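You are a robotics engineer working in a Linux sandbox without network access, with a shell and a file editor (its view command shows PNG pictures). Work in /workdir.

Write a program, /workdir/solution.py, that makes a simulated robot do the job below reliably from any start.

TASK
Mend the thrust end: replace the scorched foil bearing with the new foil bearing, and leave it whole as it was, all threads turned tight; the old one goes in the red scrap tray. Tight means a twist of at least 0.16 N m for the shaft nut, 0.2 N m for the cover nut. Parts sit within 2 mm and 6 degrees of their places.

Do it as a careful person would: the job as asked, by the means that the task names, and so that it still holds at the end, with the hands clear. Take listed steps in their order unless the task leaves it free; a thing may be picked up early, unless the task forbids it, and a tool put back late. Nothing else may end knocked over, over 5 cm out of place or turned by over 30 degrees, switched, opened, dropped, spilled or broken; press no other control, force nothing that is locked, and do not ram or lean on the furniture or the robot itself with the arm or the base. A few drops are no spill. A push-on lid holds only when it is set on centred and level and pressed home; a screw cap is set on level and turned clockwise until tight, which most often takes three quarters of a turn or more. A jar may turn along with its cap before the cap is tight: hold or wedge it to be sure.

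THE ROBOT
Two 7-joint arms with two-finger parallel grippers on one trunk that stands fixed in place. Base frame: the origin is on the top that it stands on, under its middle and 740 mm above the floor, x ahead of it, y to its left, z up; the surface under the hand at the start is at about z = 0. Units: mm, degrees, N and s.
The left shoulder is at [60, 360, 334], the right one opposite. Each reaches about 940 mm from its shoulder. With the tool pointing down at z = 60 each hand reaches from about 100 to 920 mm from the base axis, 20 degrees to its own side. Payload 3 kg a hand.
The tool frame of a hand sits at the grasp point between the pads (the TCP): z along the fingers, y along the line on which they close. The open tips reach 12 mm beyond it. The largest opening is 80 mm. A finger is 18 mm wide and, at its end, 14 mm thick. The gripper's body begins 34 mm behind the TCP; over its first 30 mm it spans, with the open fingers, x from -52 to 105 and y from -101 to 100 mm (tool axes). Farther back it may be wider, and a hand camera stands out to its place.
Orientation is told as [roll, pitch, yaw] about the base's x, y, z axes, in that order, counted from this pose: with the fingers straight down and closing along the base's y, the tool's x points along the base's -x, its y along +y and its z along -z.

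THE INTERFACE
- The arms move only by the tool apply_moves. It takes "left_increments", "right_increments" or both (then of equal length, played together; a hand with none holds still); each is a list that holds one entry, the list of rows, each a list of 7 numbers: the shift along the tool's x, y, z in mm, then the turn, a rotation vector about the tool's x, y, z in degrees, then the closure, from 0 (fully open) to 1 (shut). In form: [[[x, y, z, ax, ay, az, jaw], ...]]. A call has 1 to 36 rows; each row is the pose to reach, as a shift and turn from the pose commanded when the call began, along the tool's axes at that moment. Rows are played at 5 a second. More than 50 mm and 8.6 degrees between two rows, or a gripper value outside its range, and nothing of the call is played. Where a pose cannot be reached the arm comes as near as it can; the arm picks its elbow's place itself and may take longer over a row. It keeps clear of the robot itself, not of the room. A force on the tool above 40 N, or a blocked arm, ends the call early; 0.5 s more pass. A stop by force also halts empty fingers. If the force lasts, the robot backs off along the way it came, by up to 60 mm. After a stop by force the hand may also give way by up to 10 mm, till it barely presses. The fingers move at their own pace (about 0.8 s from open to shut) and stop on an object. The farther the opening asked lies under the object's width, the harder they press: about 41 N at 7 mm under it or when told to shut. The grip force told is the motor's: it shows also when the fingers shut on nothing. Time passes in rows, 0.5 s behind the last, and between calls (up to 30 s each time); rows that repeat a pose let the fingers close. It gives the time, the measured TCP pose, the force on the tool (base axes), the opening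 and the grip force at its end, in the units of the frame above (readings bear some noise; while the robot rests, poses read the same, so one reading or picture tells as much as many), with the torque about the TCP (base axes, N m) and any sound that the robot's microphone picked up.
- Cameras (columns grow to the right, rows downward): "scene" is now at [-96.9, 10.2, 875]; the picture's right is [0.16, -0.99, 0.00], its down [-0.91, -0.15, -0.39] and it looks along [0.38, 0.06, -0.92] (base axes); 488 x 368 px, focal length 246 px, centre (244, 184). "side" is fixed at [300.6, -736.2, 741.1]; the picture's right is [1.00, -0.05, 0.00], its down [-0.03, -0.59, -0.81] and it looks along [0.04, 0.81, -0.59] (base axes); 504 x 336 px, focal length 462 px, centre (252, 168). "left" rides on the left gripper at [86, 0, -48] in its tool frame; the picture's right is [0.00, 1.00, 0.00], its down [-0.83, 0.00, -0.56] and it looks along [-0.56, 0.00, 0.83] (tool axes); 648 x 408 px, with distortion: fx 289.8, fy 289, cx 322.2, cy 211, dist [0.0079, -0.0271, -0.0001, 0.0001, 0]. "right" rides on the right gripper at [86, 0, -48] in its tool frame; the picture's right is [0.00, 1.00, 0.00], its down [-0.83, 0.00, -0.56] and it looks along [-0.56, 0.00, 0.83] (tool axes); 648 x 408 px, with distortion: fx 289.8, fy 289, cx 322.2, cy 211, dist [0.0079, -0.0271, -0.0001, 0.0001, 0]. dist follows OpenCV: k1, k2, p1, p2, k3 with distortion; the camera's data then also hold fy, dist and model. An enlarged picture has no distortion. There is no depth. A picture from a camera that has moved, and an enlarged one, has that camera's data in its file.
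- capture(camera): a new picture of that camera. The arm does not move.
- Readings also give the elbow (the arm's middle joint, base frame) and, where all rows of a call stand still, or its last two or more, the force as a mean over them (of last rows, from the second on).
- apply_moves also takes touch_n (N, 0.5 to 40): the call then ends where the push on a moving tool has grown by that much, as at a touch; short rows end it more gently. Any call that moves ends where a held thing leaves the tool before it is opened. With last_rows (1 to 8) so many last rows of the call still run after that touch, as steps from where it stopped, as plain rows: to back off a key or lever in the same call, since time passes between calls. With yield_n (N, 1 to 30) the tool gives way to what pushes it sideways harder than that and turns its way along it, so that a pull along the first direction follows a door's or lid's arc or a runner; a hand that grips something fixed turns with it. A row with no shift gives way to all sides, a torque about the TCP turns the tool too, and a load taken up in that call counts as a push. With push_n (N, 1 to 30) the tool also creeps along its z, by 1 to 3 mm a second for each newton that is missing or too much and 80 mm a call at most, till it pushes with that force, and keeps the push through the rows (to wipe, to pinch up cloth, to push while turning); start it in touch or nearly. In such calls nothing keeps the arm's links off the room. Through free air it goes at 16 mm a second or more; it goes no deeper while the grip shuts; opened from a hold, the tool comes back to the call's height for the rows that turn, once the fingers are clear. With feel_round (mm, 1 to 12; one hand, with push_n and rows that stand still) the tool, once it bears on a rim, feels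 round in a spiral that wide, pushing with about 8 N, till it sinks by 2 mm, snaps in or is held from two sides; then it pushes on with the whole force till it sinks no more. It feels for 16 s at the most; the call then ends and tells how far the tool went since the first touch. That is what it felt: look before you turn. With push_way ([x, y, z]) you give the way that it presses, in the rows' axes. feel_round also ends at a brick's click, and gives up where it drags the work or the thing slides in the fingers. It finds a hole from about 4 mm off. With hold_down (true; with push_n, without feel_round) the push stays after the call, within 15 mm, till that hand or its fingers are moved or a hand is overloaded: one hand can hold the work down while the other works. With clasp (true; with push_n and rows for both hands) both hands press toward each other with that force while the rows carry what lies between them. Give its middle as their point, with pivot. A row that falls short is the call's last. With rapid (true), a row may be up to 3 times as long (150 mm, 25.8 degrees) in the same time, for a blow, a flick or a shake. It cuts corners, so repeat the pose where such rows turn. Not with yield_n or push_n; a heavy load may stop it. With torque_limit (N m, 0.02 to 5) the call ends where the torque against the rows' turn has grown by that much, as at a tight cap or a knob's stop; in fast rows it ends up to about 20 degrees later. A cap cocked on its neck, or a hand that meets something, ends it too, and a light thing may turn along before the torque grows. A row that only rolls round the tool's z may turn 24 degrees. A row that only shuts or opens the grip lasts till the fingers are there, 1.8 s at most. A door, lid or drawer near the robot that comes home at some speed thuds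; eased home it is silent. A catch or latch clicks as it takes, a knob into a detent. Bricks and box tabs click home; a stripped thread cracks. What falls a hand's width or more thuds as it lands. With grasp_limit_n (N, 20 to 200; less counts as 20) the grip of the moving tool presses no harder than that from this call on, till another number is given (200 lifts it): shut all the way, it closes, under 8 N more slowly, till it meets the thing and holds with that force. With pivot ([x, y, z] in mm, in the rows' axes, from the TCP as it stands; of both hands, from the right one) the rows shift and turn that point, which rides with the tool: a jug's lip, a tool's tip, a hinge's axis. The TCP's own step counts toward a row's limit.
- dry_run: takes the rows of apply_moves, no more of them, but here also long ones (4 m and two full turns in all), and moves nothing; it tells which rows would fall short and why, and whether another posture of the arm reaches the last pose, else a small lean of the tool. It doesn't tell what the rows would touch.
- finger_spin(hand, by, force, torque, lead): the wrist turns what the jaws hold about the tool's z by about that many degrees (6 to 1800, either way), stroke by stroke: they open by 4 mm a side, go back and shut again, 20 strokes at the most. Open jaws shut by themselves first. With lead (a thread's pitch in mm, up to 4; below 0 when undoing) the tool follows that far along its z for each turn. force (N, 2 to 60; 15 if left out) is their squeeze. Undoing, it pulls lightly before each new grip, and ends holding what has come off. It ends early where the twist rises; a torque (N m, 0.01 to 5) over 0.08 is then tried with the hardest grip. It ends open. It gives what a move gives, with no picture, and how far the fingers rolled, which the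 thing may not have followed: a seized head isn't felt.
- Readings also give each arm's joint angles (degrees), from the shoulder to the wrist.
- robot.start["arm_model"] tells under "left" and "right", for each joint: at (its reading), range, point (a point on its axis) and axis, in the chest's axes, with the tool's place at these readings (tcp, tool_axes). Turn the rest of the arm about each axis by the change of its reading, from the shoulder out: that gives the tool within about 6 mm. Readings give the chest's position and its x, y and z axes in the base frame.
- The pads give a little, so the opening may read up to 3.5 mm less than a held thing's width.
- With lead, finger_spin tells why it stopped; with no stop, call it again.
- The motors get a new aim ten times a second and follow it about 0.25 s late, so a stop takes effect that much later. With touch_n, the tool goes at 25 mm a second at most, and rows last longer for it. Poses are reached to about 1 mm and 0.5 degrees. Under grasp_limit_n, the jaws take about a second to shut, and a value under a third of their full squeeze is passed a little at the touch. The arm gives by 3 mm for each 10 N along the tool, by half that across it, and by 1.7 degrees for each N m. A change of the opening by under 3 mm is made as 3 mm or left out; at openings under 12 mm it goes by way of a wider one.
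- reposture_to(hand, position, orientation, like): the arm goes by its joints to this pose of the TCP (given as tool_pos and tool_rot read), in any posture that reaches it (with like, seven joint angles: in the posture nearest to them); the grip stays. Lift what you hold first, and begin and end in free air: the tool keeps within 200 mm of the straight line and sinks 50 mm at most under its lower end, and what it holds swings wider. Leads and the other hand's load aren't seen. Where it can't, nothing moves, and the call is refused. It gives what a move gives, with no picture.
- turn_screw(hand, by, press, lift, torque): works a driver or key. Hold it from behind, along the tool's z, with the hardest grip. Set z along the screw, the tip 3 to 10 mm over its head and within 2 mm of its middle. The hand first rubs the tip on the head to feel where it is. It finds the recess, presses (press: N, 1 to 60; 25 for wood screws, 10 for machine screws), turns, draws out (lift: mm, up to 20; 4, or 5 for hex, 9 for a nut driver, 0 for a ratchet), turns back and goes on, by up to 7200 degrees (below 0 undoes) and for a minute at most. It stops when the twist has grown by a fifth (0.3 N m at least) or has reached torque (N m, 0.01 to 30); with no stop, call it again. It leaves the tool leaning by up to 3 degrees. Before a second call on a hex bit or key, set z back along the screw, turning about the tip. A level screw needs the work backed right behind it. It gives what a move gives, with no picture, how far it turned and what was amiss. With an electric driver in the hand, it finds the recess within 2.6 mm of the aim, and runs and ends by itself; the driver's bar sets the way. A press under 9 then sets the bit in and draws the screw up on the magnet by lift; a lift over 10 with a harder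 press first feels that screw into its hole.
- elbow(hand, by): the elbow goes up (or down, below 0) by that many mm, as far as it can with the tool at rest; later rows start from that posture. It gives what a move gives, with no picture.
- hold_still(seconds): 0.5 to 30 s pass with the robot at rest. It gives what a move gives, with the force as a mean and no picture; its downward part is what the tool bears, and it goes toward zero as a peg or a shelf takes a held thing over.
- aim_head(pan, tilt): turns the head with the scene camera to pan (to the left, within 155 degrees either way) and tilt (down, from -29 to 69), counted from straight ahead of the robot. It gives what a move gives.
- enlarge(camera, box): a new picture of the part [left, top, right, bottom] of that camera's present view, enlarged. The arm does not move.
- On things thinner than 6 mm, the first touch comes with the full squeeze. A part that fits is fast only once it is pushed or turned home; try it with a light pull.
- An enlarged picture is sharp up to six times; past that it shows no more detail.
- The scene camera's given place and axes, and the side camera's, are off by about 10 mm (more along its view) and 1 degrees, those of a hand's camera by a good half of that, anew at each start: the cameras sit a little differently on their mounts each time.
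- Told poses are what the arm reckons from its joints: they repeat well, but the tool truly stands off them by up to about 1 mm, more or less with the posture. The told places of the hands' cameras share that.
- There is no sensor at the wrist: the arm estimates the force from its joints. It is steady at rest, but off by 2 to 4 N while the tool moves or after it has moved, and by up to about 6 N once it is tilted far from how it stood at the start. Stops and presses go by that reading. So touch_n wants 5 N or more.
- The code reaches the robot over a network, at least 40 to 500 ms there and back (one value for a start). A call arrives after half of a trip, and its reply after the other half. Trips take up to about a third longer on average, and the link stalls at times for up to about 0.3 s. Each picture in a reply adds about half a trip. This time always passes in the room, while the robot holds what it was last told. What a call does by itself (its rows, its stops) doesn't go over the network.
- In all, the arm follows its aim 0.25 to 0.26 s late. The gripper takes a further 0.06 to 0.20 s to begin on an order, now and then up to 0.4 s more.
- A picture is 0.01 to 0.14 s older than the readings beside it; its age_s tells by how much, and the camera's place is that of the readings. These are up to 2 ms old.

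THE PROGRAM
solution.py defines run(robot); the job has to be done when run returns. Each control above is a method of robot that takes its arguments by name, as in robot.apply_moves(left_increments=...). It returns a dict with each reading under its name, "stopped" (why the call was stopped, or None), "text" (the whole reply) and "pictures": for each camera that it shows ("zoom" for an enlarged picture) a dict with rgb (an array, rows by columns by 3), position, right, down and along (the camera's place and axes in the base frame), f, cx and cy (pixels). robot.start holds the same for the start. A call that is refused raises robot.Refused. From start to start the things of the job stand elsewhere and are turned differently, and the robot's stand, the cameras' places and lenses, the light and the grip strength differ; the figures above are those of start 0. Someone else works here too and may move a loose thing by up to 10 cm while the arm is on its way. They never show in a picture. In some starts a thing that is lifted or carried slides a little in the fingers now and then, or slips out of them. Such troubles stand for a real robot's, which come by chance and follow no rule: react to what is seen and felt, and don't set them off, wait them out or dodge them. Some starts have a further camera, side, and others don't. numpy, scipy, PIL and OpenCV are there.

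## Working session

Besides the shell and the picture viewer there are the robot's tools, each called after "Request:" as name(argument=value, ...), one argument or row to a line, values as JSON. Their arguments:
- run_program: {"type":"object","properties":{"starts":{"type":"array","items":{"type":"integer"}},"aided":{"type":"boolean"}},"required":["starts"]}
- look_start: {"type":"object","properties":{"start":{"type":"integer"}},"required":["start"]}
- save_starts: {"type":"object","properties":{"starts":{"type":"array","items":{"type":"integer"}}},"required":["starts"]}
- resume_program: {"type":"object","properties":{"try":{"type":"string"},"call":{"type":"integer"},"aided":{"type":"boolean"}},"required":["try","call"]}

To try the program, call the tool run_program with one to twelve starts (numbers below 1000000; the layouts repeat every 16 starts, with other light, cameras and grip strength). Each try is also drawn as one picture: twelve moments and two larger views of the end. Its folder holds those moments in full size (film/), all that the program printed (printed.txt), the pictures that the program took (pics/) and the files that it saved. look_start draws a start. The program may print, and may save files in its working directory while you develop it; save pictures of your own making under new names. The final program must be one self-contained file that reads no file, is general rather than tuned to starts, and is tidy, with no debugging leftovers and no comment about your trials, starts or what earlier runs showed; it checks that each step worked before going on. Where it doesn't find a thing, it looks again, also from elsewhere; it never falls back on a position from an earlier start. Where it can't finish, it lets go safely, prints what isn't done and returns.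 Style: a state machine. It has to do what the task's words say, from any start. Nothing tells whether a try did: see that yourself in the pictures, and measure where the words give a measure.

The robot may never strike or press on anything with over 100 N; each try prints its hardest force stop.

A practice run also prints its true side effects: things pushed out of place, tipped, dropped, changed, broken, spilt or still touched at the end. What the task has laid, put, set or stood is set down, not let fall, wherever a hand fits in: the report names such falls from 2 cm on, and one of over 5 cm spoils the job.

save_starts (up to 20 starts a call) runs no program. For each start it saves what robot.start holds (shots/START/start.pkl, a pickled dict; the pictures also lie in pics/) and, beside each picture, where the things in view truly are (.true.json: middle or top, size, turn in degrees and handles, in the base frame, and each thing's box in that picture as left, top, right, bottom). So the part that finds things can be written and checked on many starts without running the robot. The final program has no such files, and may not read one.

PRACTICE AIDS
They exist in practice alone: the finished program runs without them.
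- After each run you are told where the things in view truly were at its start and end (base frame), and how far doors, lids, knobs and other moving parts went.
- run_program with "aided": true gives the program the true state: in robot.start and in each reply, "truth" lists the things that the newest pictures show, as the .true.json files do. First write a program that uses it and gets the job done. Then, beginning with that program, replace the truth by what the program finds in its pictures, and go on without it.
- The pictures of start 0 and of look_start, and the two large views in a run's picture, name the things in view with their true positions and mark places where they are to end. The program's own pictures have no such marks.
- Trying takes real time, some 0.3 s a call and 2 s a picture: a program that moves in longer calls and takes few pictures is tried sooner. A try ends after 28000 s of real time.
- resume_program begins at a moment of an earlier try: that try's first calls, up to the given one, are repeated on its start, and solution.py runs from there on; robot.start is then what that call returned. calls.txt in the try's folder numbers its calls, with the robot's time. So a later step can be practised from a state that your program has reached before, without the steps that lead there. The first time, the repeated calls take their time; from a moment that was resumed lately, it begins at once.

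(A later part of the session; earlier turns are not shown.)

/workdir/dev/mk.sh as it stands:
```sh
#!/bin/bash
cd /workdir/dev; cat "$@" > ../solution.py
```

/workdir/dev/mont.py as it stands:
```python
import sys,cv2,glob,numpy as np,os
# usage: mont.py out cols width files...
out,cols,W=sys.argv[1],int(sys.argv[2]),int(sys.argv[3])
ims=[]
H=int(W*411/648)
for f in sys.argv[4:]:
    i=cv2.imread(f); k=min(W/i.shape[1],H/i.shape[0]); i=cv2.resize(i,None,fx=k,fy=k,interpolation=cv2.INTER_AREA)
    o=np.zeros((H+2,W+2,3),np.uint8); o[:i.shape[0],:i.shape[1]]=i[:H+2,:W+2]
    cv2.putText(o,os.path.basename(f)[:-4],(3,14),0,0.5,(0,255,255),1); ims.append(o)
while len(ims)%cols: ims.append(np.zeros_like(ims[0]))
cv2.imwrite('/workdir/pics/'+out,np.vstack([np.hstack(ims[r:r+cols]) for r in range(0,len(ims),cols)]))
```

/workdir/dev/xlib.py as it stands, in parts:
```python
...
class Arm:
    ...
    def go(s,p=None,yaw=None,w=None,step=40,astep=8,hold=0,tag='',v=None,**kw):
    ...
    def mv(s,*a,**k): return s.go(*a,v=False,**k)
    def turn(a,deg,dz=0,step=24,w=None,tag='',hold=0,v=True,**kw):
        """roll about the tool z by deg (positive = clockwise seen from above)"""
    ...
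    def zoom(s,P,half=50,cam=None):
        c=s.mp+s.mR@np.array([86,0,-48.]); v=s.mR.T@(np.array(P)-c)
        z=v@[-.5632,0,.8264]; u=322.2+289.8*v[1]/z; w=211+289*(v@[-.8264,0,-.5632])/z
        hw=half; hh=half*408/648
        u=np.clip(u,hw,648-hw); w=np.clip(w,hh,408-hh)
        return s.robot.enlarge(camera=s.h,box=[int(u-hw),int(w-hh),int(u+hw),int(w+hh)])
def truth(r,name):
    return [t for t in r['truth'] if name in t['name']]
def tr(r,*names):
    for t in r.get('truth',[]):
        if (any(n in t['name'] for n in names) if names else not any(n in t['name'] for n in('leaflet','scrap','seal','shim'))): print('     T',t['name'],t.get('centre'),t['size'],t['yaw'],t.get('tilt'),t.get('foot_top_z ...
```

View /workdir/pics/a.png

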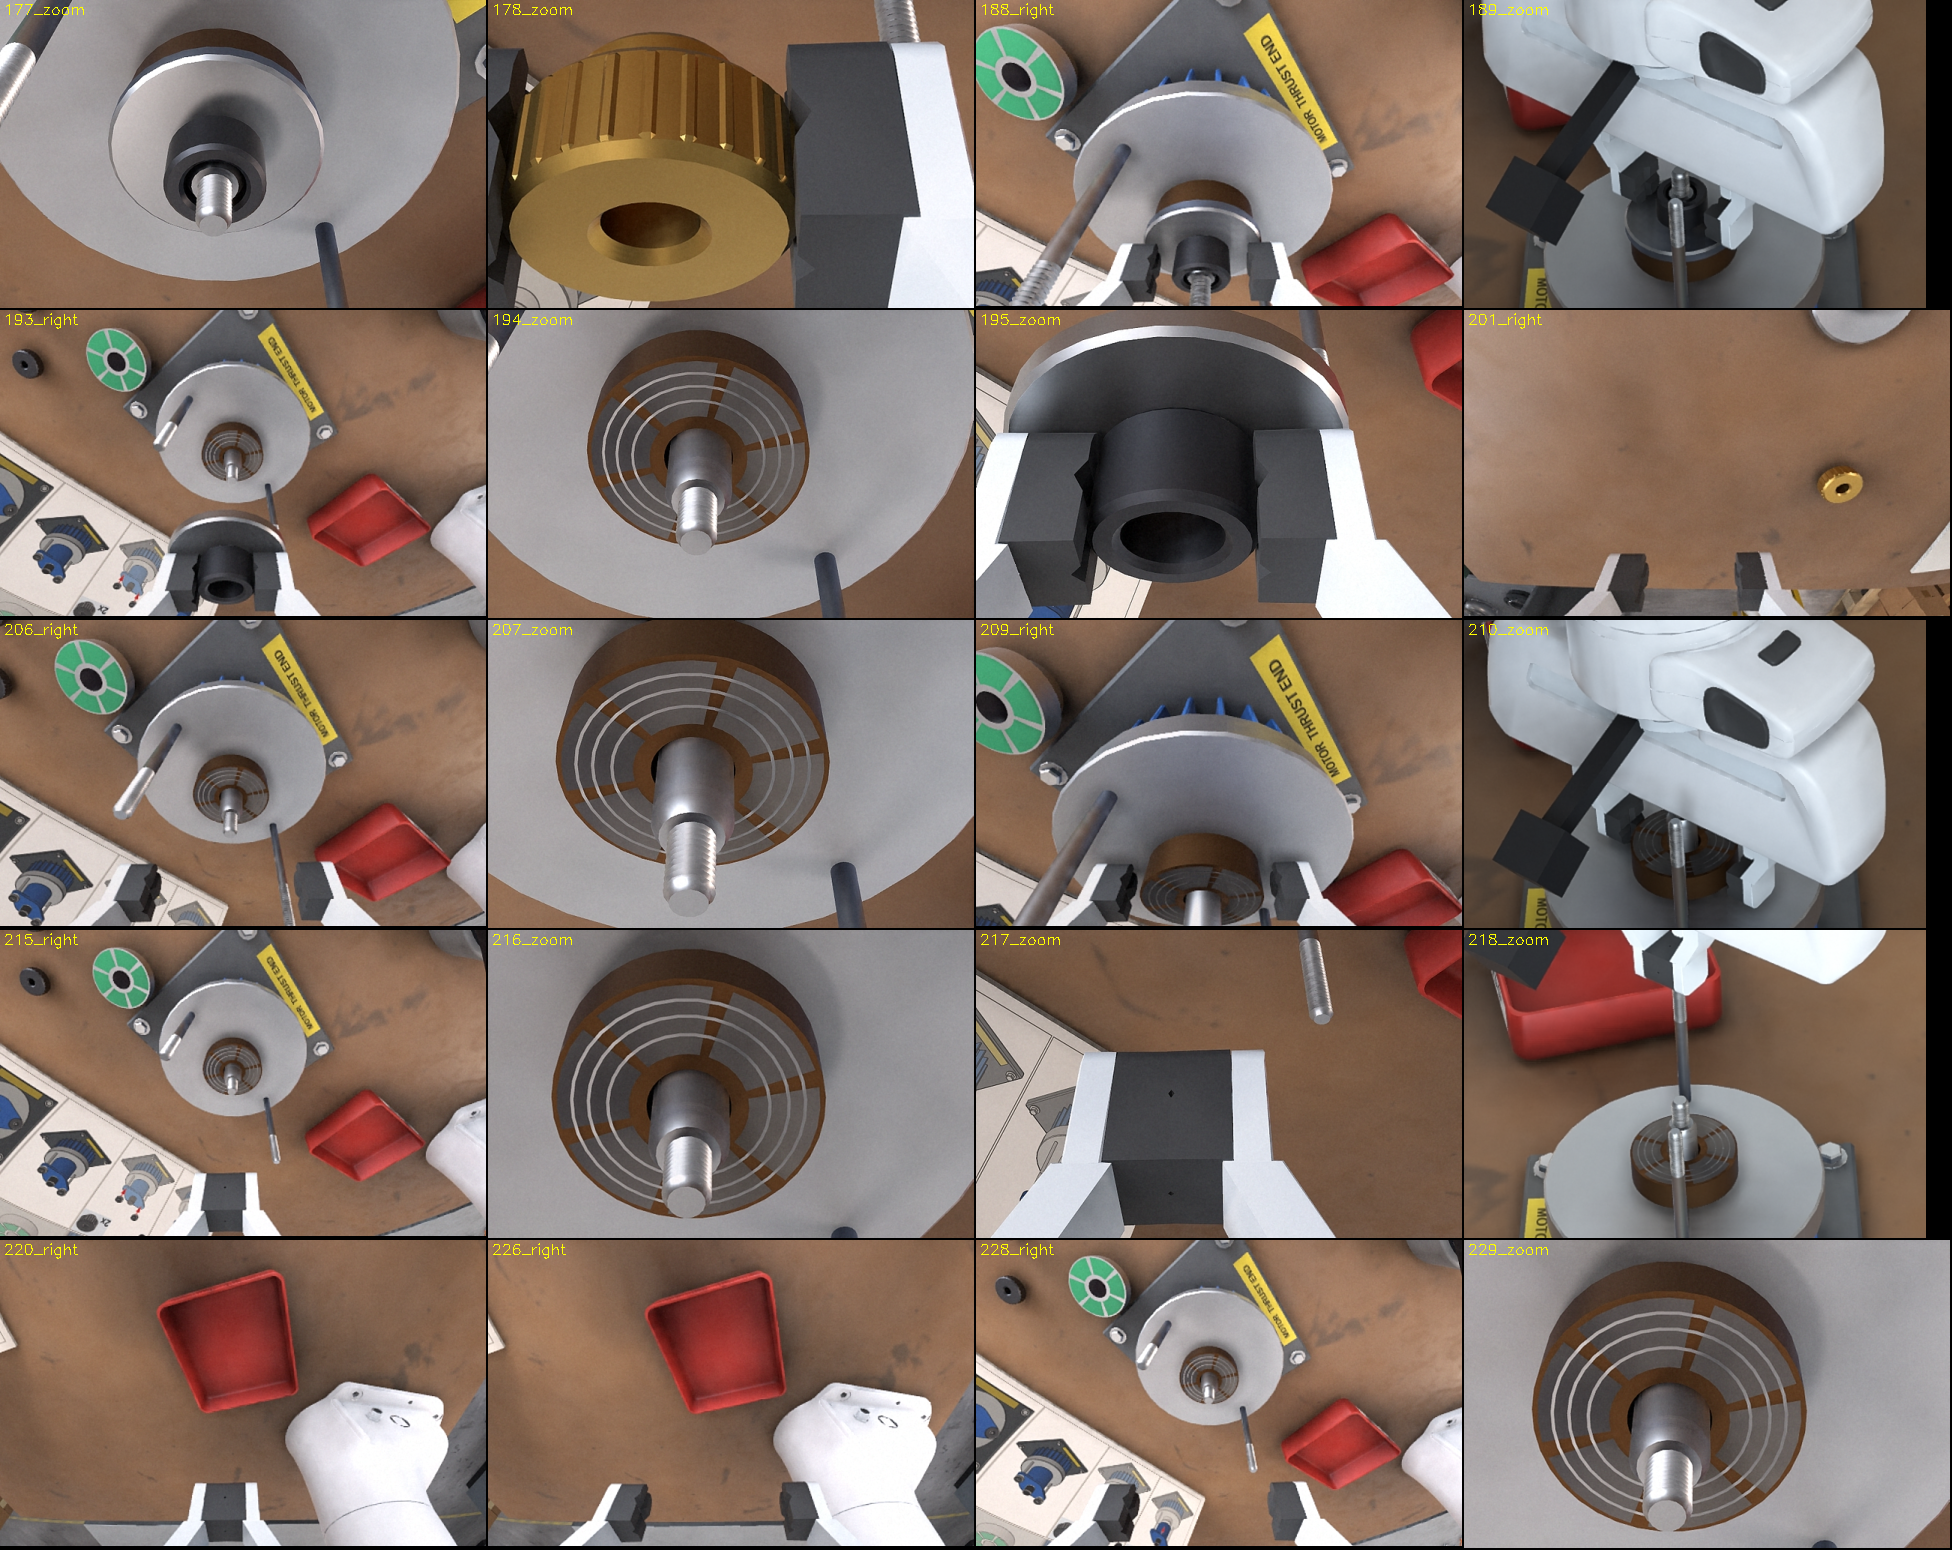

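```bash
cd /workdir/dev; grep -n -E " 46[0-9]\.[0-9] s" ../runs/009_start0/calls.txt; sed -n 25,36p ../runs/009_start0/printed.txt | cut -c1-220; cat > e6.py <<'E'
def run(robot):
    a=Arm(robot,'right')
    C=np.array([260,-30,0.])
    def Z(z): return C+[0,0,z]
    a.go(Z(83),w=62)
    r=a.go(w=0,grasp_limit_n=200,hold=2)
    for z in (85,87,89,91,93,95,97,99,101,103,105,108,112):
        r=a.go(Z(z),step=1,hold=2); tr(r,'scorched')
    r=a.go(Z(135),step=4,touch_n=20); tr(r,'scorched')
    a.mv(Z(200)); r=robot.capture(camera='right'); a.zoom(Z(90),70); a.zoom(a.p,110); tr(r,'scorched')
    robot.enlarge(camera='side',box=[170,170,260,240])
    a.mv([205,213,200],90); r=robot.capture(camera='right')
    a.mv([205,213,50]); r=a.go([205,213,25],touch_n=6,step=4); tr(r,'scorched')
    a.mv(w=60); a.mv([205,213,200]); r=robot.capture(camera='right')
    a.mv(Z(200),53); r=robot.capture(camera='right'); a.zoom(Z(90),70)
    B=np.array([301,-140,0.])
    a.mv(B+[0,0,200],110,w=66); a.mv(B+[0,0,100]); r=robot.capture(camera='right'); a.zoom(B+[0,0,20],100)
    a.go(B+[0,0,29],step=5,touch_n=8); r=robot.capture(camera='right')
    a.go(w=0,hold=2); a.mv(B+[0,0,200],step=20); r=robot.capture(camera='right'); a.zoom(a.p,110); tr(r,'new')
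    a.mv(Z(200),53); r=a.mv(Z(155),hold=2); tr(r,'new'); r=robot.capture(camera='right'); a.zoom(Z(125),110)
    r=a.go(Z(80),step=4,touch_n=7); tr(r,'new')
    for i in range(12):
        r=a.go(a.p-[0,0,2],step=1,hold=2); tr(r,'new')
        if r['right_contact_force'][2]>30: break
    robot.capture(camera='right')
E
./mk.sh xlib.py e6.py
```

```text
183:183 463.1 s apply_moves
184:184 463.1 s capture
185:185 463.2 s enlarge
186:186 465.2 s apply_moves
187:187 467.2 s apply_moves
188:188 468.7 s apply_moves
[([260.0, -30.0, 120.0], -179.0), ([260.0, -30.0, 94.0], -90.0)]
 go [260.   -30.   155.28] t=419.3 p=[260.9 -30.9 155.1] r=[0.0 0.1 -148.6] F=[1.7 0.8 -0.1] Tz=-0.05 w=25.2 g=18.9 
 turn 158.8 t=422.0 p=[260.2 -30.8 175.3] r=[0.0 -0.1 52.9] F=[1.2 -0.3 0.0] Tz=0.01 w=25.2 g=19.4 q7 -40.9 
     T shaft nut [260.0, -31.0, 170.0] [26.0, 26.0, 15.0] 21.0 0 [163.0, 178.0]
 go [ 560. -330.    8.] t=430.1 p=[559.7 -331.5 12.2] r=[0.0 -0.1 -0.2] F=[1.2 -0.4 -0.4] Tz=-0.01 w=25.2 g=18.8 ['the right forearm leant on something, up to 7 N', "stopped in row 6 (right hand): the force on the tool c
     T shaft nut [559.0, -332.0, 8.0] [26.0, 26.0, 15.0] -32.0 0 [0.0, 15.0]
 go [260.  -30.  102.5] t=439.9 p=[260.1 -29.7 102.2] r=[0.0 -0.2 52.8] F=[-0.7 0.0 3.8] Tz=0.03 w=40.1 g=0.0 
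 go [260.  -30.  102.5] t=441.9 p=[260.0 -29.7 102.2] r=[0.0 -0.2 52.8] F=[0.6 0.7 0.1] Tz=0.09 w=23.5 g=24.2 
 go [260. -30. 130.] t=443.9 p=[260.0 -30.7 129.2] r=[0.0 -0.1 52.8] F=[0.0 0.2 -4.6] Tz=-0.13 w=23.5 g=23.7 
     T thrust runner [260.0, -31.0, 181.0] [54.0, 54.0, 20.0] -90.0 0 [171.0, 191.0]
 go [ 560. -430.  200.] t=448.3 p=[545.6 -412.8 198.0] r=[-0.1 0.0 2.3] F=[1.1 0.3 -0.1] Tz=-0.07 w=0.0 g=0.0 ['heard: thud', 'stopped in row 13 (right hand): the held thing left the tool; the commanded pose is now the m
 go [ 560. -430.   10.] t=452.1 p=[560.0 -429.7 12.3] r=[0.0 -0.1 2.3] F=[0.0 0.9 1.9] Tz=0.01 w=0.0 g=32.0 ["stopped in row 7 (right hand): the force on the tool changed by as much as was asked; the commanded pose now l
```

Request:
resume_program(
  try="009_start0",
  call=185,
  aided=true,
)

```text
start 0: the program crashed; ended at 465 s after 3 calls; force stops 1, the hardest at 51 N; side effects: none; picture: runs/010_start0/film.png
truly, at the start (base frame, mm): new foil bearing middle [301.0, -140.0, 15.0], turned 56.0 degrees; thrust cover middle [260.0, -30.0, 110.0], turned -90.0 degrees; cover nut middle [260.0, 23.0, 135.0], turned -90.0 degrees; cover nut middle [260.0, -83.0, 135.0], turned -90.0 degrees; thrust scrap top [205.0, 213.0, 4.0], turned -76.0 degrees; leaflet middle [552.0, 11.0, 133.0], turned -92.0 degrees
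truly, at the end (base frame, mm): new foil bearing middle [301.0, -140.0, 15.0], turned 56.0 degrees; thrust runner middle [260.0, -30.0, 94.0], turned -101.0 degrees; thrust cover middle [379.0, -349.0, 40.0], turned -90.0 degrees; shaft nut middle [559.0, -332.0, 8.0], turned -32.0 degrees; cover nut middle [329.0, -231.0, 8.0], turned -7.0 degrees; cover nut middle [380.0, -200.0, 8.0], turned -43.0 degrees; scorched foil bearing middle [260.0, -30.0, 69.0], turned -98.0 degrees; thrust scrap top [205.0, 213.0, 4.0], turned -76.0 degrees; leaflet middle [574.0, 6.0, 133.0], turned -86.0 degrees; red scrap tray middle [205.0, 213.0, 18.0], turned -76.0 degrees; size fifty lip seal middle [75.0, -230.0, 5.0], turned -79.0 degrees
 go [260. -30.  83.] t=463.2 p=[289.1 -36.5 116.0] r=[0.6 -0.6 50.1] F=[0.3 -0.4 2.4] Tz=-0.04 w=61.9 g=0.4 ['stopped in row 2 (right hand): the force on the tool passed its limit at 51 N (the readings are from after the stop); the commanded pose is now the me']
 go [289.1 -36.5 116. ] t=464.9 p=[288.8 -36.1 116.3] r=[-0.3 0.0 50.1] F=[-0.5 -0.3 0.6] Tz=0.05 w=0.0 g=28.2 
Traceback (most recent call last):
  File "solution.py", line 72, in run
    r=a.go(Z(z),step=1,hold=2); tr(r,'scorched')
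  File "solution.py", line 33, in go
    r=s.robot.apply_moves(**{s.h+'_increments':[rows]},**kw)
Refused: the rows must be a list of 1 to 36 entries
```

```bash
cd /workdir; head -44 runs/010_start0/printed.txt | cut -c1-170 | sed 's/\[50.0, 50.0, 30.0\]//';  python3 dev/mont.py a.png 4 486 $(ls runs/010_start0/pics/*.png | grep -v 000_ | tail -16)
```

```text
 go [260. -30.  83.] t=463.2 p=[289.1 -36.5 116.0] r=[0.6 -0.6 50.1] F=[0.3 -0.4 2.4] Tz=-0.04 w=61.9 g=0.4 ['stopped in row 2 (right hand): the force on the tool passed 
 go [289.1 -36.5 116. ] t=464.9 p=[288.8 -36.1 116.3] r=[-0.3 0.0 50.1] F=[-0.5 -0.3 0.6] Tz=0.05 w=0.0 g=28.2 
Traceback (most recent call last):
  File "solution.py", line 72, in run
    r=a.go(Z(z),step=1,hold=2); tr(r,'scorched')
  File "solution.py", line 33, in go
    r=s.robot.apply_moves(**{s.h+'_increments':[rows]},**kw)
Refused: the rows must be a list of 1 to 36 entries
```

View /workdir/pics/a.png

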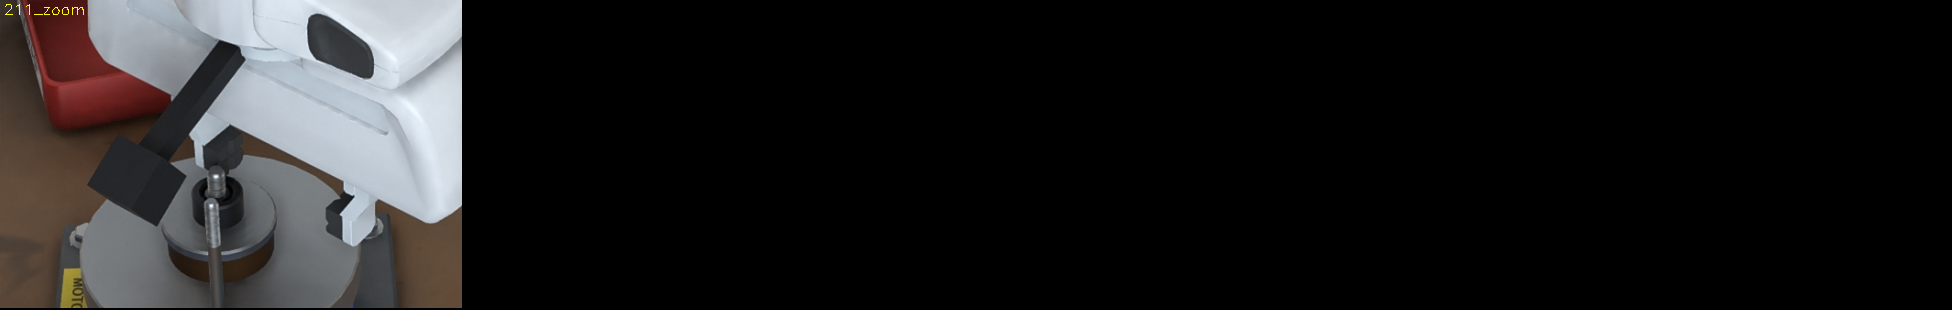

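```bash
cd /workdir/dev; cat > e6.py <<'E'
def run(robot):
    a=Arm(robot,'right')
    C=np.array([260,-30,0.])
    def Z(z): return C+[0,0,z]
    a.go(np.r_[a.p[:2],200],step=10)
    a.mv(Z(200),53,w=40)
    a.mv(Z(150)); r=a.go(Z(102.5),touch_n=8,step=5)
    a.go(w=0,grasp_limit_n=200,hold=2)
    r=a.go(Z(130),step=4,touch_n=15); a.mv(Z(190))
    a.mv([400,-470,190],0); a.mv([480,-470,190],0)
    a.mv([480,-470,35])
    r=a.go([480,-470,10],touch_n=6,step=4); tr(r,'runner')
    r=a.mv(w=40,hold=1)
    a.mv([480,-470,200]); a.mv([400,-470,200])
    a.mv(Z(200),53,w=62)
    a.mv(Z(130)); a.go(Z(83),w=62,step=5,touch_n=8)
    r=a.go(w=0,grasp_limit_n=200,hold=2)
    for z in (85,87,89,91,93,95,97,99,101,103,105,108,112):
        r=a.go(Z(z),step=1,hold=2); tr(r,'scorched')
    r=a.go(Z(135),step=4,touch_n=20); tr(r,'scorched')
    a.mv(Z(200)); r=robot.capture(camera='right'); a.zoom(Z(90),70); a.zoom(a.p,110); tr(r,'scorched')
    robot.enlarge(camera='side',box=[170,170,260,240])
    a.mv([205,213,200],90); r=robot.capture(camera='right')
    a.mv([205,213,50]); r=a.go([205,213,25],touch_n=6,step=4); tr(r,'scorched')
    a.mv(w=60); a.mv([205,213,200]); r=robot.capture(camera='right')
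    a.mv(Z(200),53); r=robot.capture(camera='right'); a.zoom(Z(90),70)
    B=np.array([301,-140,0.])
    a.mv(B+[0,0,200],110,w=66); a.mv(B+[0,0,130]); r=robot.capture(camera='right'); a.zoom(B+[0,0,20],100)
    a.go(B+[0,0,29],step=5,touch_n=8); r=robot.capture(camera='right')
    a.go(w=0,hold=2); a.mv(B+[0,0,200],step=20); r=robot.capture(camera='right'); a.zoom(a.p,110); tr(r,'new')
    a.mv(Z(200),53); r=a.mv(Z(155),hold=2); tr(r,'new'); r=robot.capture(camera='right'); a.zoom(Z(125),110)
    r=a.go(Z(80),step=4,touch_n=7); tr(r,'new')
    for i in range(12):
        r=a.go(a.p-[0,0,2],step=1,hold=2); tr(r,'new')
        if r['right_contact_force'][2]>30: break
    robot.capture(camera='right')
E
./mk.sh xlib.py e6.py
```

```text
(no output)
```

Request:
resume_program(
  try="009_start0",
  call=185,
  aided=true,
)

```text
start 0: the program ran to its end; ended at 554 s after 67 calls; force stops 1, the hardest at 65 N; side effects: thrust bearing is still touched; picture: runs/011_start0/film.png
truly, at the start (base frame, mm): new foil bearing middle [301.0, -140.0, 15.0], turned 56.0 degrees; thrust cover middle [260.0, -30.0, 110.0], turned -90.0 degrees; cover nut middle [260.0, 23.0, 135.0], turned -90.0 degrees; cover nut middle [260.0, -83.0, 135.0], turned -90.0 degrees; thrust scrap top [205.0, 213.0, 4.0], turned -76.0 degrees; leaflet middle [552.0, 11.0, 133.0], turned -92.0 degrees
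truly, at the end (base frame, mm): new foil bearing middle [260.0, -30.0, 70.0], turned -1.0 degrees; thrust runner middle [481.0, -470.0, 10.0], turned -155.0 degrees; shaft nut middle [559.0, -332.0, 8.0], turned -32.0 degrees; cover nut middle [329.0, -231.0, 8.0], turned -7.0 degrees; cover nut middle [380.0, -200.0, 8.0], turned -43.0 degrees; scorched foil bearing middle [206.0, 213.0, 19.0], turned -58.0 degrees; thrust scrap top [205.0, 213.0, 4.0], turned -76.0 degrees; red scrap tray middle [205.0, 213.0, 18.0], turned -76.0 degrees; size fifty lip seal middle [75.0, -230.0, 5.0], turned -79.0 degrees; leaflet middle [574.0, 6.0, 133.0], turned -86.0 degrees
8] Tz=-0.16 w=49.0 g=38.8 
     T scorched foil bearing [261.0, -30.0, 91.0] [50.0, 50.0, 30.0] -95.0 0 [76.0, 106.0]
 go [260. -30. 112.] t=513.1 p=[260.7 -29.6 111.0] r=[-0.2 -0.3 52.9] F=[0.5 -1.7 -0.8] Tz=-0.19 w=49.0 g=38.5 
     T scorched foil bearing [261.0, -30.0, 96.0] [50.0, 50.0, 30.0] -95.0 0 [80.0, 111.0]
 go [260. -30. 135.] t=514.9 p=[260.0 -29.9 134.1] r=[-0.2 -0.3 52.9] F=[1.3 1.0 -2.9] Tz=0.05 w=49.0 g=39.2 
     T scorched foil bearing [260.0, -30.0, 119.0] [50.0, 50.0, 30.0] -95.0 0 [103.0, 134.0]
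     T scorched foil bearing [260.0, -30.0, 184.0] [50.0, 50.0, 30.0] -95.0 1 [168.0, 199.0]
 go [205. 213.  25.] t=522.7 p=[205.9 213.2 35.0] r=[-0.2 0.1 89.8] F=[1.4 0.6 -2.2] Tz=-0.02 w=49.0 g=38.8 ["stopped in row 6 (right hand): the force on the tool changed by as much as was asked; the commanded pose now lies on the row's line, as far along as t"]
     T scorched foil bearing [206.0, 213.0, 19.0] [50.0, 50.0, 30.0] -58.0 0 [4.0, 34.0]
 go [ 301. -140.   29.] t=535.9 p=[301.6 -139.6 27.7] r=[0.0 0.0 110.1] F=[2.2 -0.3 0.8] Tz=-0.04 w=66.0 g=0.0 
 go [ 301. -140.   29.] t=537.4 p=[301.5 -139.7 27.8] r=[0.0 0.0 110.0] F=[1.7 -0.5 0.9] Tz=-0.06 w=49.0 g=41.0 
     T new foil bearing [301.0, -141.0, 186.0] [50.0, 50.0, 30.0] 56.0 0 [171.0, 201.0]
     T new foil bearing [260.0, -31.0, 141.0] [50.0, 50.0, 30.0] -1.0 0 [126.0, 157.0]
 go [260. -30.  80.] t=548.4 p=[259.7 -29.5 82.8] r=[0.0 0.2 53.4] F=[2.3 0.5 -1.7] Tz=0.0 w=49.0 g=40.8 ['stopped in row 19 (right hand): the force on the tool passed its limit at 65 N (the readings are from after the stop); the commanded pose is now the m']
     T new foil bearing [259.0, -30.0, 70.0] [50.0, 50.0, 30.0] -1.0 0 [55.0, 85.0]
 go [259.7 -29.5  80.8] t=549.7 p=[259.8 -29.4 82.7] r=[0.0 -0.2 53.3] F=[0.4 -1.4 4.4] Tz=0.01 w=49.0 g=41.0 
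     T new foil bearing [260.0, -30.0, 70.0] [50.0, 50.0, 30.0] -1.0 1 [55.0, 85.0]
 go [259.7 -29.5  78.8] t=551.1 p=[259.9 -29.3 82.7] r=[0.0 -0.4 53.3] F=[-2.1 -4.7 13.7] Tz=-0.01 w=49.0 g=41.1 
     T new foil bearing [260.0, -30.0, 70.0] [50.0, 50.0, 30.0] -1.0 1 [55.0, 86.0]
 go [259.7 -29.5  76.8] t=552.5 p=[259.9 -29.2 82.7] r=[0.0 -0.5 53.3] F=[-4.2 -7.2 22.9] Tz=0.0 w=49.0 g=40.8 
     T new foil bearing [260.0, -30.0, 70.0] [50.0, 50.0, 30.0] -1.0 1 [54.0, 86.0]
 go [259.7 -29.5  74.8] t=553.8 p=[260.0 -29.1 82.7] r=[0.0 -0.6 53.2] F=[-5.7 -9.2 30.9] Tz=-0.18 w=49.0 g=40.4 
     T new foil bearing [260.0, -30.0, 70.0] [50.0, 50.0, 30.0] -1.0 1 [54.0, 86.0]
```

```bash
cd /workdir; head -44 runs/011_start0/printed.txt | cut -c1-170 | sed 's/\[50.0, 50.0, 30.0\]//';  python3 dev/mont.py a.png 4 486 $(ls runs/011_start0/pics/*.png | grep -v 000_ | tail -16)
```

```text
 go [290.8 -36.3 200. ] t=464.6 p=[290.1 -35.9 199.9] r=[-0.1 0.1 50.5] F=[0.5 -1.5 2.0] Tz=-0.12 w=61.9 g=0.1 
 go [260.  -30.  102.5] t=469.4 p=[259.8 -30.2 102.6] r=[-0.2 0.0 53.1] F=[1.8 -0.6 1.9] Tz=0.07 w=41.1 g=0.0 
 go [260.  -30.  102.5] t=471.2 p=[259.8 -30.2 102.6] r=[-0.2 0.0 53.1] F=[2.2 -0.5 1.8] Tz=0.08 w=23.5 g=41.4 
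 go [260. -30. 130.] t=473.2 p=[259.5 -29.6 129.8] r=[-0.2 0.0 53.1] F=[0.3 -1.9 -1.3] Tz=-0.09 w=23.5 g=40.6 
 go [ 480. -470.   10.] t=483.0 p=[480.3 -470.5 18.3] r=[-0.1 0.1 0.1] F=[2.9 0.6 0.3] Tz=0.04 w=23.5 g=41.1 ["stopped in row 7 (right hand): the force on the tool change
     T thrust runner [481.0, -471.0, 10.0] [54.0, 54.0, 20.0] -155.0 0 [0.0, 20.0]
 go [260. -30.  83.] t=493.2 p=[260.0 -29.8 82.8] r=[-0.2 -0.2 52.9] F=[0.7 -1.4 4.1] Tz=-0.01 w=62.2 g=0.1 
 go [260. -30.  83.] t=494.8 p=[260.3 -29.9 82.8] r=[-0.2 -0.3 52.9] F=[1.8 -1.3 4.4] Tz=-0.01 w=49.3 g=40.9 
 go [260. -30.  85.] t=496.2 p=[260.3 -29.9 82.8] r=[-0.2 -0.3 52.9] F=[2.9 -0.6 -2.7] Tz=-0.05 w=49.3 g=41.5 
     T scorched foil bearing [260.0, -30.0, 69.0]  -98.0 0 [54.0, 84.0]
 go [260. -30.  87.] t=497.6 p=[260.3 -29.9 82.8] r=[-0.2 -0.3 52.9] F=[3.6 -0.4 -9.5] Tz=-0.02 w=49.3 g=41.1 
     T scorched foil bearing [260.0, -30.0, 69.0]  -98.0 0 [54.0, 84.0]
 go [260. -30.  89.] t=498.9 p=[260.3 -29.9 82.8] r=[-0.2 -0.3 52.9] F=[4.9 0.7 -16.4] Tz=-0.04 w=49.3 g=41.3 
     T scorched foil bearing [260.0, -30.0, 69.0]  -98.0 0 [54.0, 84.0]
 go [260. -30.  91.] t=500.3 p=[260.1 -30.1 83.3] r=[-0.2 -0.3 52.9] F=[5.0 0.6 -20.7] Tz=-0.08 w=49.3 g=39.9 
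     T scorched foil bearing [260.0, -30.0, 69.0]  -98.0 1 [54.0, 85.0]
 go [260. -30.  93.] t=501.6 p=[259.9 -30.0 85.5] r=[-0.2 -0.2 52.8] F=[1.0 -3.5 -21.4] Tz=-0.18 w=49.3 g=40.3 
     T scorched foil bearing [260.0, -30.0, 71.0]  -97.0 1 [56.0, 87.0]
 go [260. -30.  95.] t=503.0 p=[259.7 -30.0 87.8] r=[-0.2 -0.3 52.9] F=[4.4 0.0 -21.1] Tz=-0.26 w=49.0 g=39.9 
     T scorched foil bearing [260.0, -30.0, 73.0]  -96.0 1 [58.0, 89.0]
 go [260. -30.  97.] t=504.4 p=[259.5 -30.2 89.3] r=[-0.2 -0.3 52.8] F=[2.8 -0.1 -21.1] Tz=-0.24 w=49.0 g=39.6 
     T scorched foil bearing [260.0, -30.0, 75.0]  -96.0 1 [59.0, 90.0]
 go [260. -30.  99.] t=505.7 p=[260.8 -29.9 94.8] r=[-0.1 -0.4 52.9] F=[0.7 1.2 -12.4] Tz=-0.18 w=49.0 g=39.5 
     T scorched foil bearing [261.0, -30.0, 79.0]  -95.0 0 [64.0, 94.0]
 go [260. -30. 101.] t=507.1 p=[260.5 -29.8 99.1] r=[-0.2 -0.3 52.9] F=[1.7 0.1 -3.6] Tz=-0.15 w=49.0 g=39.1 
     T scorched foil bearing [261.0, -30.0, 84.0]  -95.0 0 [69.0, 99.0]
 go [260. -30. 103.] t=508.5 p=[260.4 -30.0 101.6] r=[-0.2 -0.3 52.9] F=[1.2 0.1 -2.4] Tz=-0.16 w=49.0 g=38.9 
     T scorched foil bearing [261.0, -30.0, 86.0]  -95.0 0 [71.0, 101.0]
 go [260. -30. 105.] t=509.8 p=[260.6 -30.0 104.3] r=[-0.2 -0.3 52.9] F=[1.4 -1.3 -1.8] Tz=-0.11 w=49.0 g=39.0 
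     T scorched foil bearing [261.0, -30.0, 89.0]  -95.0 0 [74.0, 104.0]
 go [260. -30. 108.] t=511.4 p=[260.6 -29.9 106.4] r=[-0.2 -0.3 52.9] F=[0.9 -1.4 -1.8] Tz=-0.16 w=49.0 g=38.8 
     T scorched foil bearing [261.0, -30.0, 91.0]  -95.0 0 [76.0, 106.0]
 go [260. -30. 112.] t=513.1 p=[260.7 -29.6 111.0] r=[-0.2 -0.3 52.9] F=[0.5 -1.7 -0.8] Tz=-0.19 w=49.0 g=38.5 
     T scorched foil bearing [261.0, -30.0, 96.0]  -95.0 0 [80.0, 111.0]
 go [260. -30. 135.] t=514.9 p=[260.0 -29.9 134.1] r=[-0.2 -0.3 52.9] F=[1.3 1.0 -2.9] Tz=0.05 w=49.0 g=39.2 
     T scorched foil bearing [260.0, -30.0, 119.0]  -95.0 0 [103.0, 134.0]
     T scorched foil bearing [260.0, -30.0, 184.0]  -95.0 1 [168.0, 199.0]
 go [205. 213.  25.] t=522.7 p=[205.9 213.2 35.0] r=[-0.2 0.1 89.8] F=[1.4 0.6 -2.2] Tz=-0.02 w=49.0 g=38.8 ["stopped in row 6 (right hand): the force on the tool changed
     T scorched foil bearing [206.0, 213.0, 19.0]  -58.0 0 [4.0, 34.0]
 go [ 301. -140.   29.] t=535.9 p=[301.6 -139.6 27.7] r=[0.0 0.0 110.1] F=[2.2 -0.3 0.8] Tz=-0.04 w=66.0 g=0.0 
 go [ 301. -140.   29.] t=537.4 p=[301.5 -139.7 27.8] r=[0.0 0.0 110.0] F=[1.7 -0.5 0.9] Tz=-0.06 w=49.0 g=41.0 
     T new foil bearing [301.0, -141.0, 186.0]  56.0 0 [171.0, 201.0]
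     T new foil bearing [260.0, -31.0, 141.0]  -1.0 0 [126.0, 157.0]
 go [260. -30.  80.] t=548.4 p=[259.7 -29.5 82.8] r=[0.0 0.2 53.4] F=[2.3 0.5 -1.7] Tz=0.0 w=49.0 g=40.8 ['stopped in row 19 (right hand): the force on the tool passed it
```

View /workdir/pics/a.png

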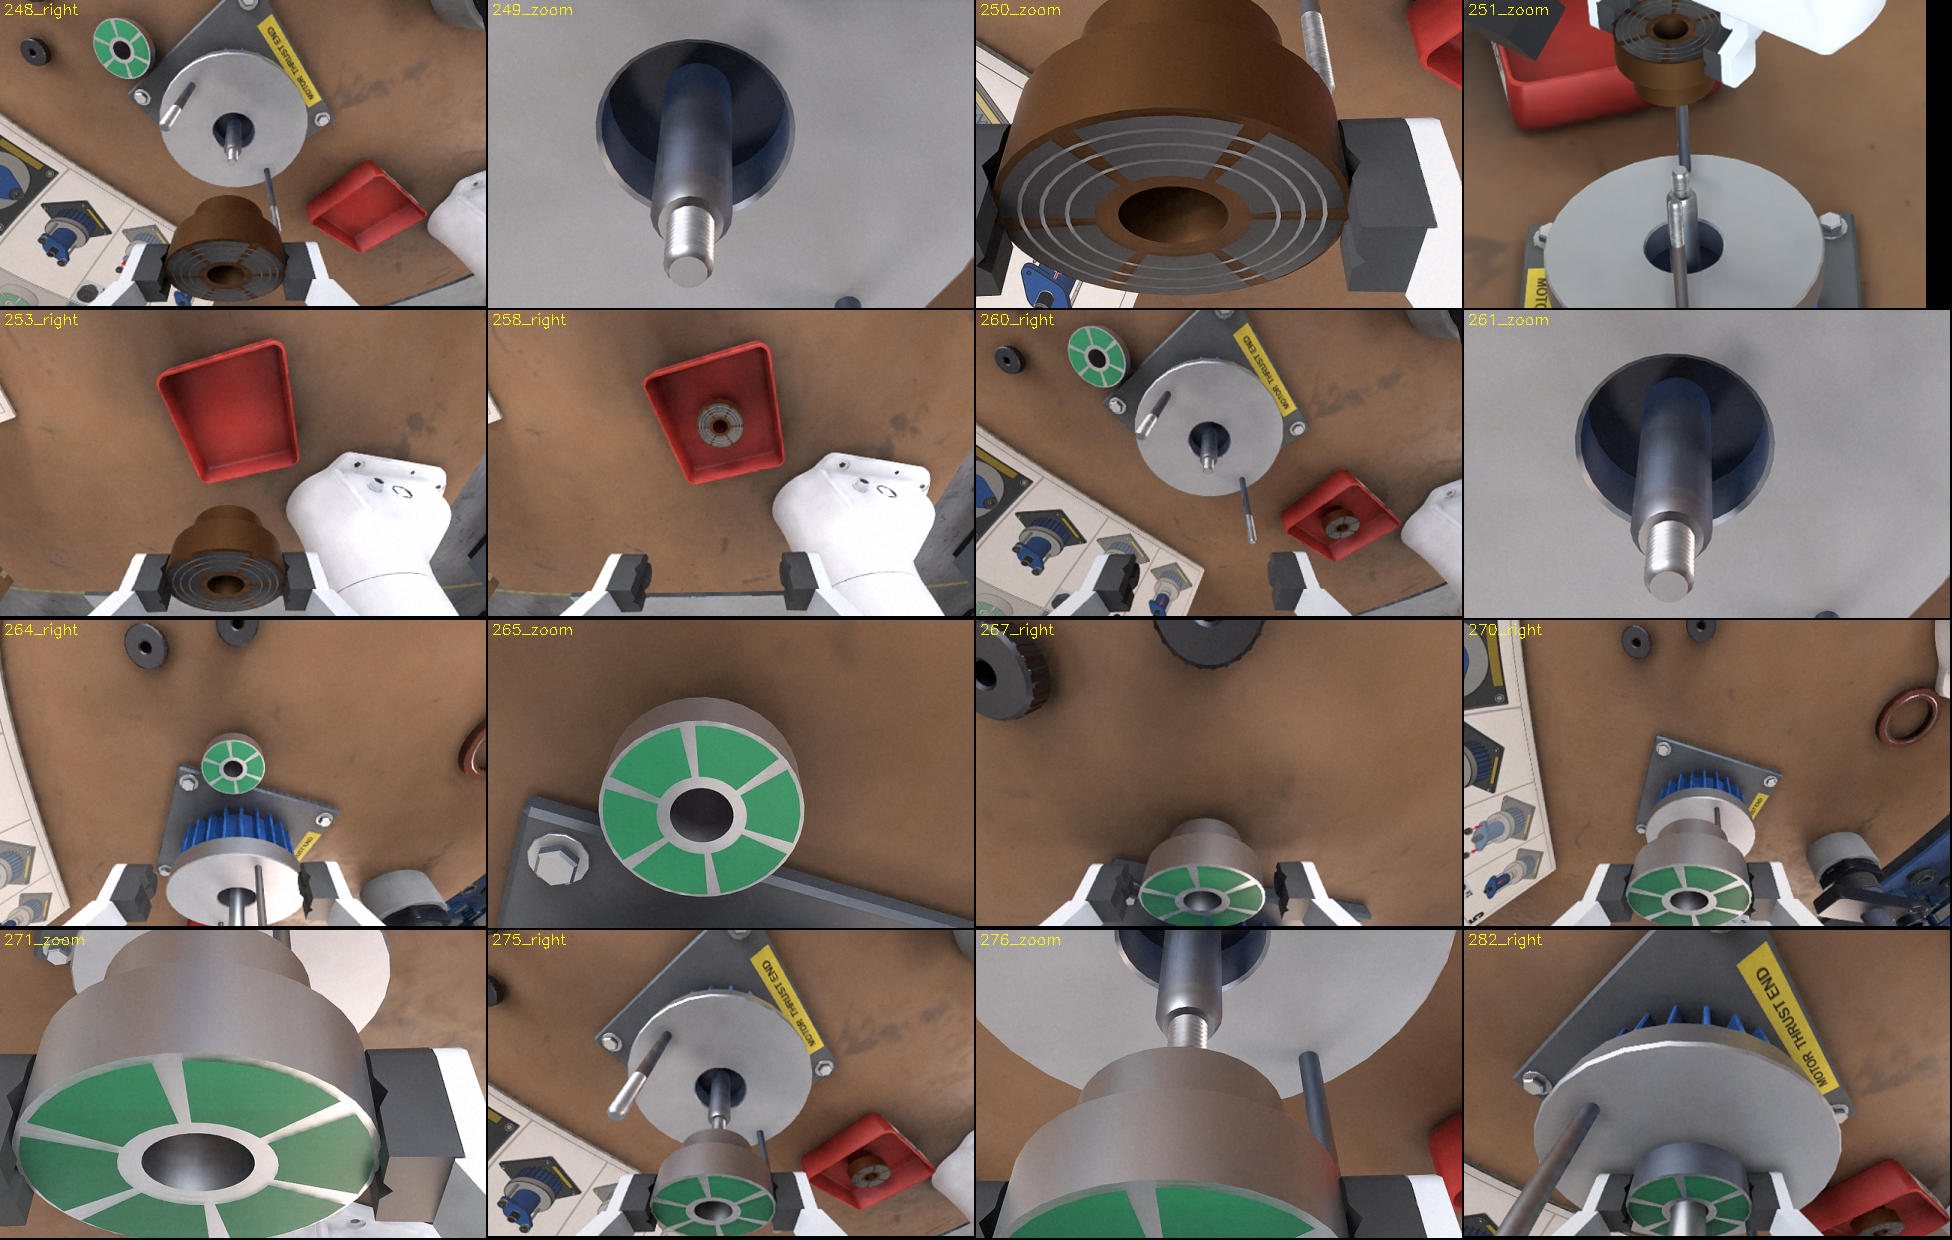

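```bash
cd /workdir/dev; tail -1 ../runs/011_start0/calls.txt; cat > e7.py <<'E'
def run(robot):
    a=Arm(robot,'right')
    C=np.array([260,-30,0.])
    def Z(z): return C+[0,0,z]
    def where(n,i=0):
        return np.array(truth(robot.capture(camera='scene'),n)[i]['centre'])
    a.go(a.p+[0,0,3],w=62,hold=2)
    r=a.go(np.r_[a.p[:2],200],step=10); r=robot.capture(camera='right'); tr(r)
    P=np.array([481,-470,0.])
    a.mv([400,-470,200],0,w=44); a.mv(P+[0,0,200]); a.mv(P+[0,0,40]); a.go(P+[0,0,19],step=3,touch_n=8)
    a.go(w=0,hold=2,grasp_limit_n=200); a.mv(P+[0,0,190]); a.mv([400,-400,190]); a.mv(Z(190),53); r=a.go(Z(145),hold=2); tr(r,'runner')
    r=a.go(Z(108),step=3,touch_n=7); tr(r,'runner')
    r=a.go(Z(98),step=1,touch_n=7); tr(r,'runner')
    a.mv(w=40); a.mv(Z(200),step=20); r=robot.capture(camera='right'); tr(r,'runner','new')
    P=np.array([559,-332,0.])
    a.mv([450,-400,200],0,w=44); a.mv(P+[0,0,200],-20); a.mv(P+[0,0,40]); a.go(P+[0,0,15],step=3,touch_n=8)
    a.go(w=0,hold=2,grasp_limit_n=200); a.mv(P+[0,0,190]); a.mv([400,-400,190]); a.mv(Z(190),53)
    a.turn(-200-a.q[6])
    r=a.go(Z(140),hold=2); tr(r,'shaft')
    r=a.go(Z(118),step=1,touch_n=6); tr(r,'shaft')
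    r=a.go(a.p-[0,0,1.5],hold=2); tr(r,'shaft')
    span=300
    for i in range(14):
        r=a.turn(span,dz=span/360,torque_limit=0.15,step=12); tr(r,'shaft')
        if r['stopped']: break
        a.mv(w=34)
        r=a.turn(-span,v=False)
        a.mv(w=0)
    for i in range(8):
        r=a.turn(4,hold=2,step=2); tr(r,'shaft')
    robot.capture(camera='right')
E
./mk.sh xlib.py e7.py
```

```text
252 553.9 s capture
```

Request:
resume_program(
  try="011_start0",
  call=252,
  aided=true,
)

```text
start 0: the program ran to its end; ended at 674 s after 55 calls; force stops 2, the hardest at 65 N; side effects: thrust lock is still touched; picture: runs/012_start0/film.png
truly, at the start (base frame, mm): new foil bearing middle [301.0, -140.0, 15.0], turned 56.0 degrees; thrust cover middle [260.0, -30.0, 110.0], turned -90.0 degrees; cover nut middle [260.0, 23.0, 135.0], turned -90.0 degrees; cover nut middle [260.0, -83.0, 135.0], turned -90.0 degrees; thrust scrap top [205.0, 213.0, 4.0], turned -76.0 degrees; leaflet middle [552.0, 11.0, 133.0], turned -92.0 degrees
truly, at the end (base frame, mm): new foil bearing middle [260.0, -30.0, 69.0], turned -1.0 degrees; thrust runner middle [260.0, -30.0, 94.0], turned -101.0 degrees; thrust cover middle [379.0, -349.0, 40.0], turned -90.0 degrees; shaft nut middle [260.0, -30.0, 115.0], turned -6.0 degrees; cover nut middle [329.0, -231.0, 8.0], turned -7.0 degrees; cover nut middle [380.0, -200.0, 8.0], turned -43.0 degrees; scorched foil bearing middle [206.0, 213.0, 19.0], turned -58.0 degrees; thrust scrap top [205.0, 213.0, 4.0], turned -76.0 degrees; red scrap tray middle [205.0, 213.0, 18.0], turned -76.0 degrees; size fifty lip seal middle [75.0, -230.0, 5.0], turned -79.0 degrees; leaflet middle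 [574.0, 6.0, 133.0], turned -86.0 degrees
-0.5 -3.3 6.3] Tz=0.06 w=24.8 g=41.3 q7 91.9 
     T shaft nut [260.0, -30.0, 118.0] [26.0, 26.0, 15.0] -32.0 0 [111.0, 126.0]
 turn 300 t=630.0 p=[260.2 -30.1 126.3] r=[0.2 -0.1 -20.1] F=[3.6 2.6 0.1] Tz=-0.05 w=25.2 g=40.9 q7 91.9 
     T shaft nut [260.0, -30.0, 117.0] [26.0, 26.0, 15.0] 28.0 0 [110.0, 125.0]
 turn 300 t=641.8 p=[260.0 -29.8 125.7] r=[0.1 0.1 -20.1] F=[3.3 1.8 -0.2] Tz=-0.12 w=24.5 g=40.8 q7 91.9 
     T shaft nut [260.0, -30.0, 116.0] [26.0, 26.0, 15.0] 87.0 0 [109.0, 124.0]
 turn 300 t=653.8 p=[259.5 -29.9 124.9] r=[0.0 -0.2 -20.0] F=[2.4 3.0 1.2] Tz=0.01 w=24.8 g=41.2 q7 92.4 
     T shaft nut [260.0, -30.0, 115.0] [26.0, 26.0, 15.0] 147.0 0 [108.0, 123.0]
 turn 300 t=663.3 p=[259.5 -29.8 124.9] r=[-0.4 -0.1 159.4] F=[0.1 -0.6 0.6] Tz=-0.03 w=25.2 g=41.1 q7 -56.0 ['stopped in row 12 (right hand): the torque grew by the amount asked; the commanded pose is now the measured one']
     T shaft nut [260.0, -30.0, 115.0] [26.0, 26.0, 15.0] 26.0 0 [107.0, 122.0]
 turn 4 t=664.7 p=[259.5 -29.8 124.9] r=[-0.4 -0.1 155.4] F=[1.0 -0.1 -0.6] Tz=-0.03 w=25.2 g=41.3 q7 -52.3 
     T shaft nut [260.0, -30.0, 115.0] [26.0, 26.0, 15.0] 22.0 0 [107.0, 122.0]
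 turn 4 t=666.0 p=[259.5 -29.7 124.9] r=[-0.4 -0.1 151.4] F=[-0.2 -0.4 0.1] Tz=-0.04 w=25.2 g=40.9 q7 -48.5 
     T shaft nut [260.0, -30.0, 115.0] [26.0, 26.0, 15.0] 18.0 0 [107.0, 122.0]
 turn 4 t=667.4 p=[259.5 -29.7 124.9] r=[-0.4 -0.1 147.5] F=[0.5 -2.1 -0.3] Tz=-0.02 w=25.2 g=41.1 q7 -45.0 
     T shaft nut [260.0, -30.0, 115.0] [26.0, 26.0, 15.0] 14.0 0 [107.0, 122.0]
 turn 4 t=668.8 p=[259.5 -29.6 124.8] r=[-0.4 -0.1 143.6] F=[-0.3 -1.7 -0.5] Tz=-0.08 w=25.2 g=40.8 q7 -41.4 
     T shaft nut [260.0, -30.0, 115.0] [26.0, 26.0, 15.0] 10.0 0 [107.0, 122.0]
 turn 4 t=670.1 p=[259.6 -29.6 124.8] r=[-0.4 -0.1 139.3] F=[2.1 -0.2 -1.2] Tz=-0.04 w=25.2 g=41.0 q7 -37.5 
     T shaft nut [260.0, -30.0, 115.0] [26.0, 26.0, 15.0] 6.0 0 [107.0, 122.0]
 turn 4 t=671.5 p=[259.6 -29.6 124.8] r=[-0.4 -0.1 135.6] F=[1.3 0.0 -0.8] Tz=-0.1 w=25.2 g=40.8 q7 -34.1 
     T shaft nut [260.0, -30.0, 115.0] [26.0, 26.0, 15.0] 2.0 0 [107.0, 122.0]
 turn 4 t=672.8 p=[259.6 -29.6 124.8] r=[-0.4 -0.1 131.4] F=[1.4 -0.1 0.2] Tz=-0.06 w=25.2 g=40.9 q7 -30.4 
     T shaft nut [260.0, -30.0, 115.0] [26.0, 26.0, 15.0] -2.0 0 [107.0, 122.0]
 turn 4 t=674.2 p=[259.6 -29.5 124.8] r=[-0.4 -0.1 127.4] F=[1.2 -0.6 0.7] Tz=-0.08 w=25.2 g=40.6 q7 -26.8 
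     T shaft nut [260.0, -30.0, 115.0] [26.0, 26.0, 15.0] -6.0 0 [107.0, 122.0]
```

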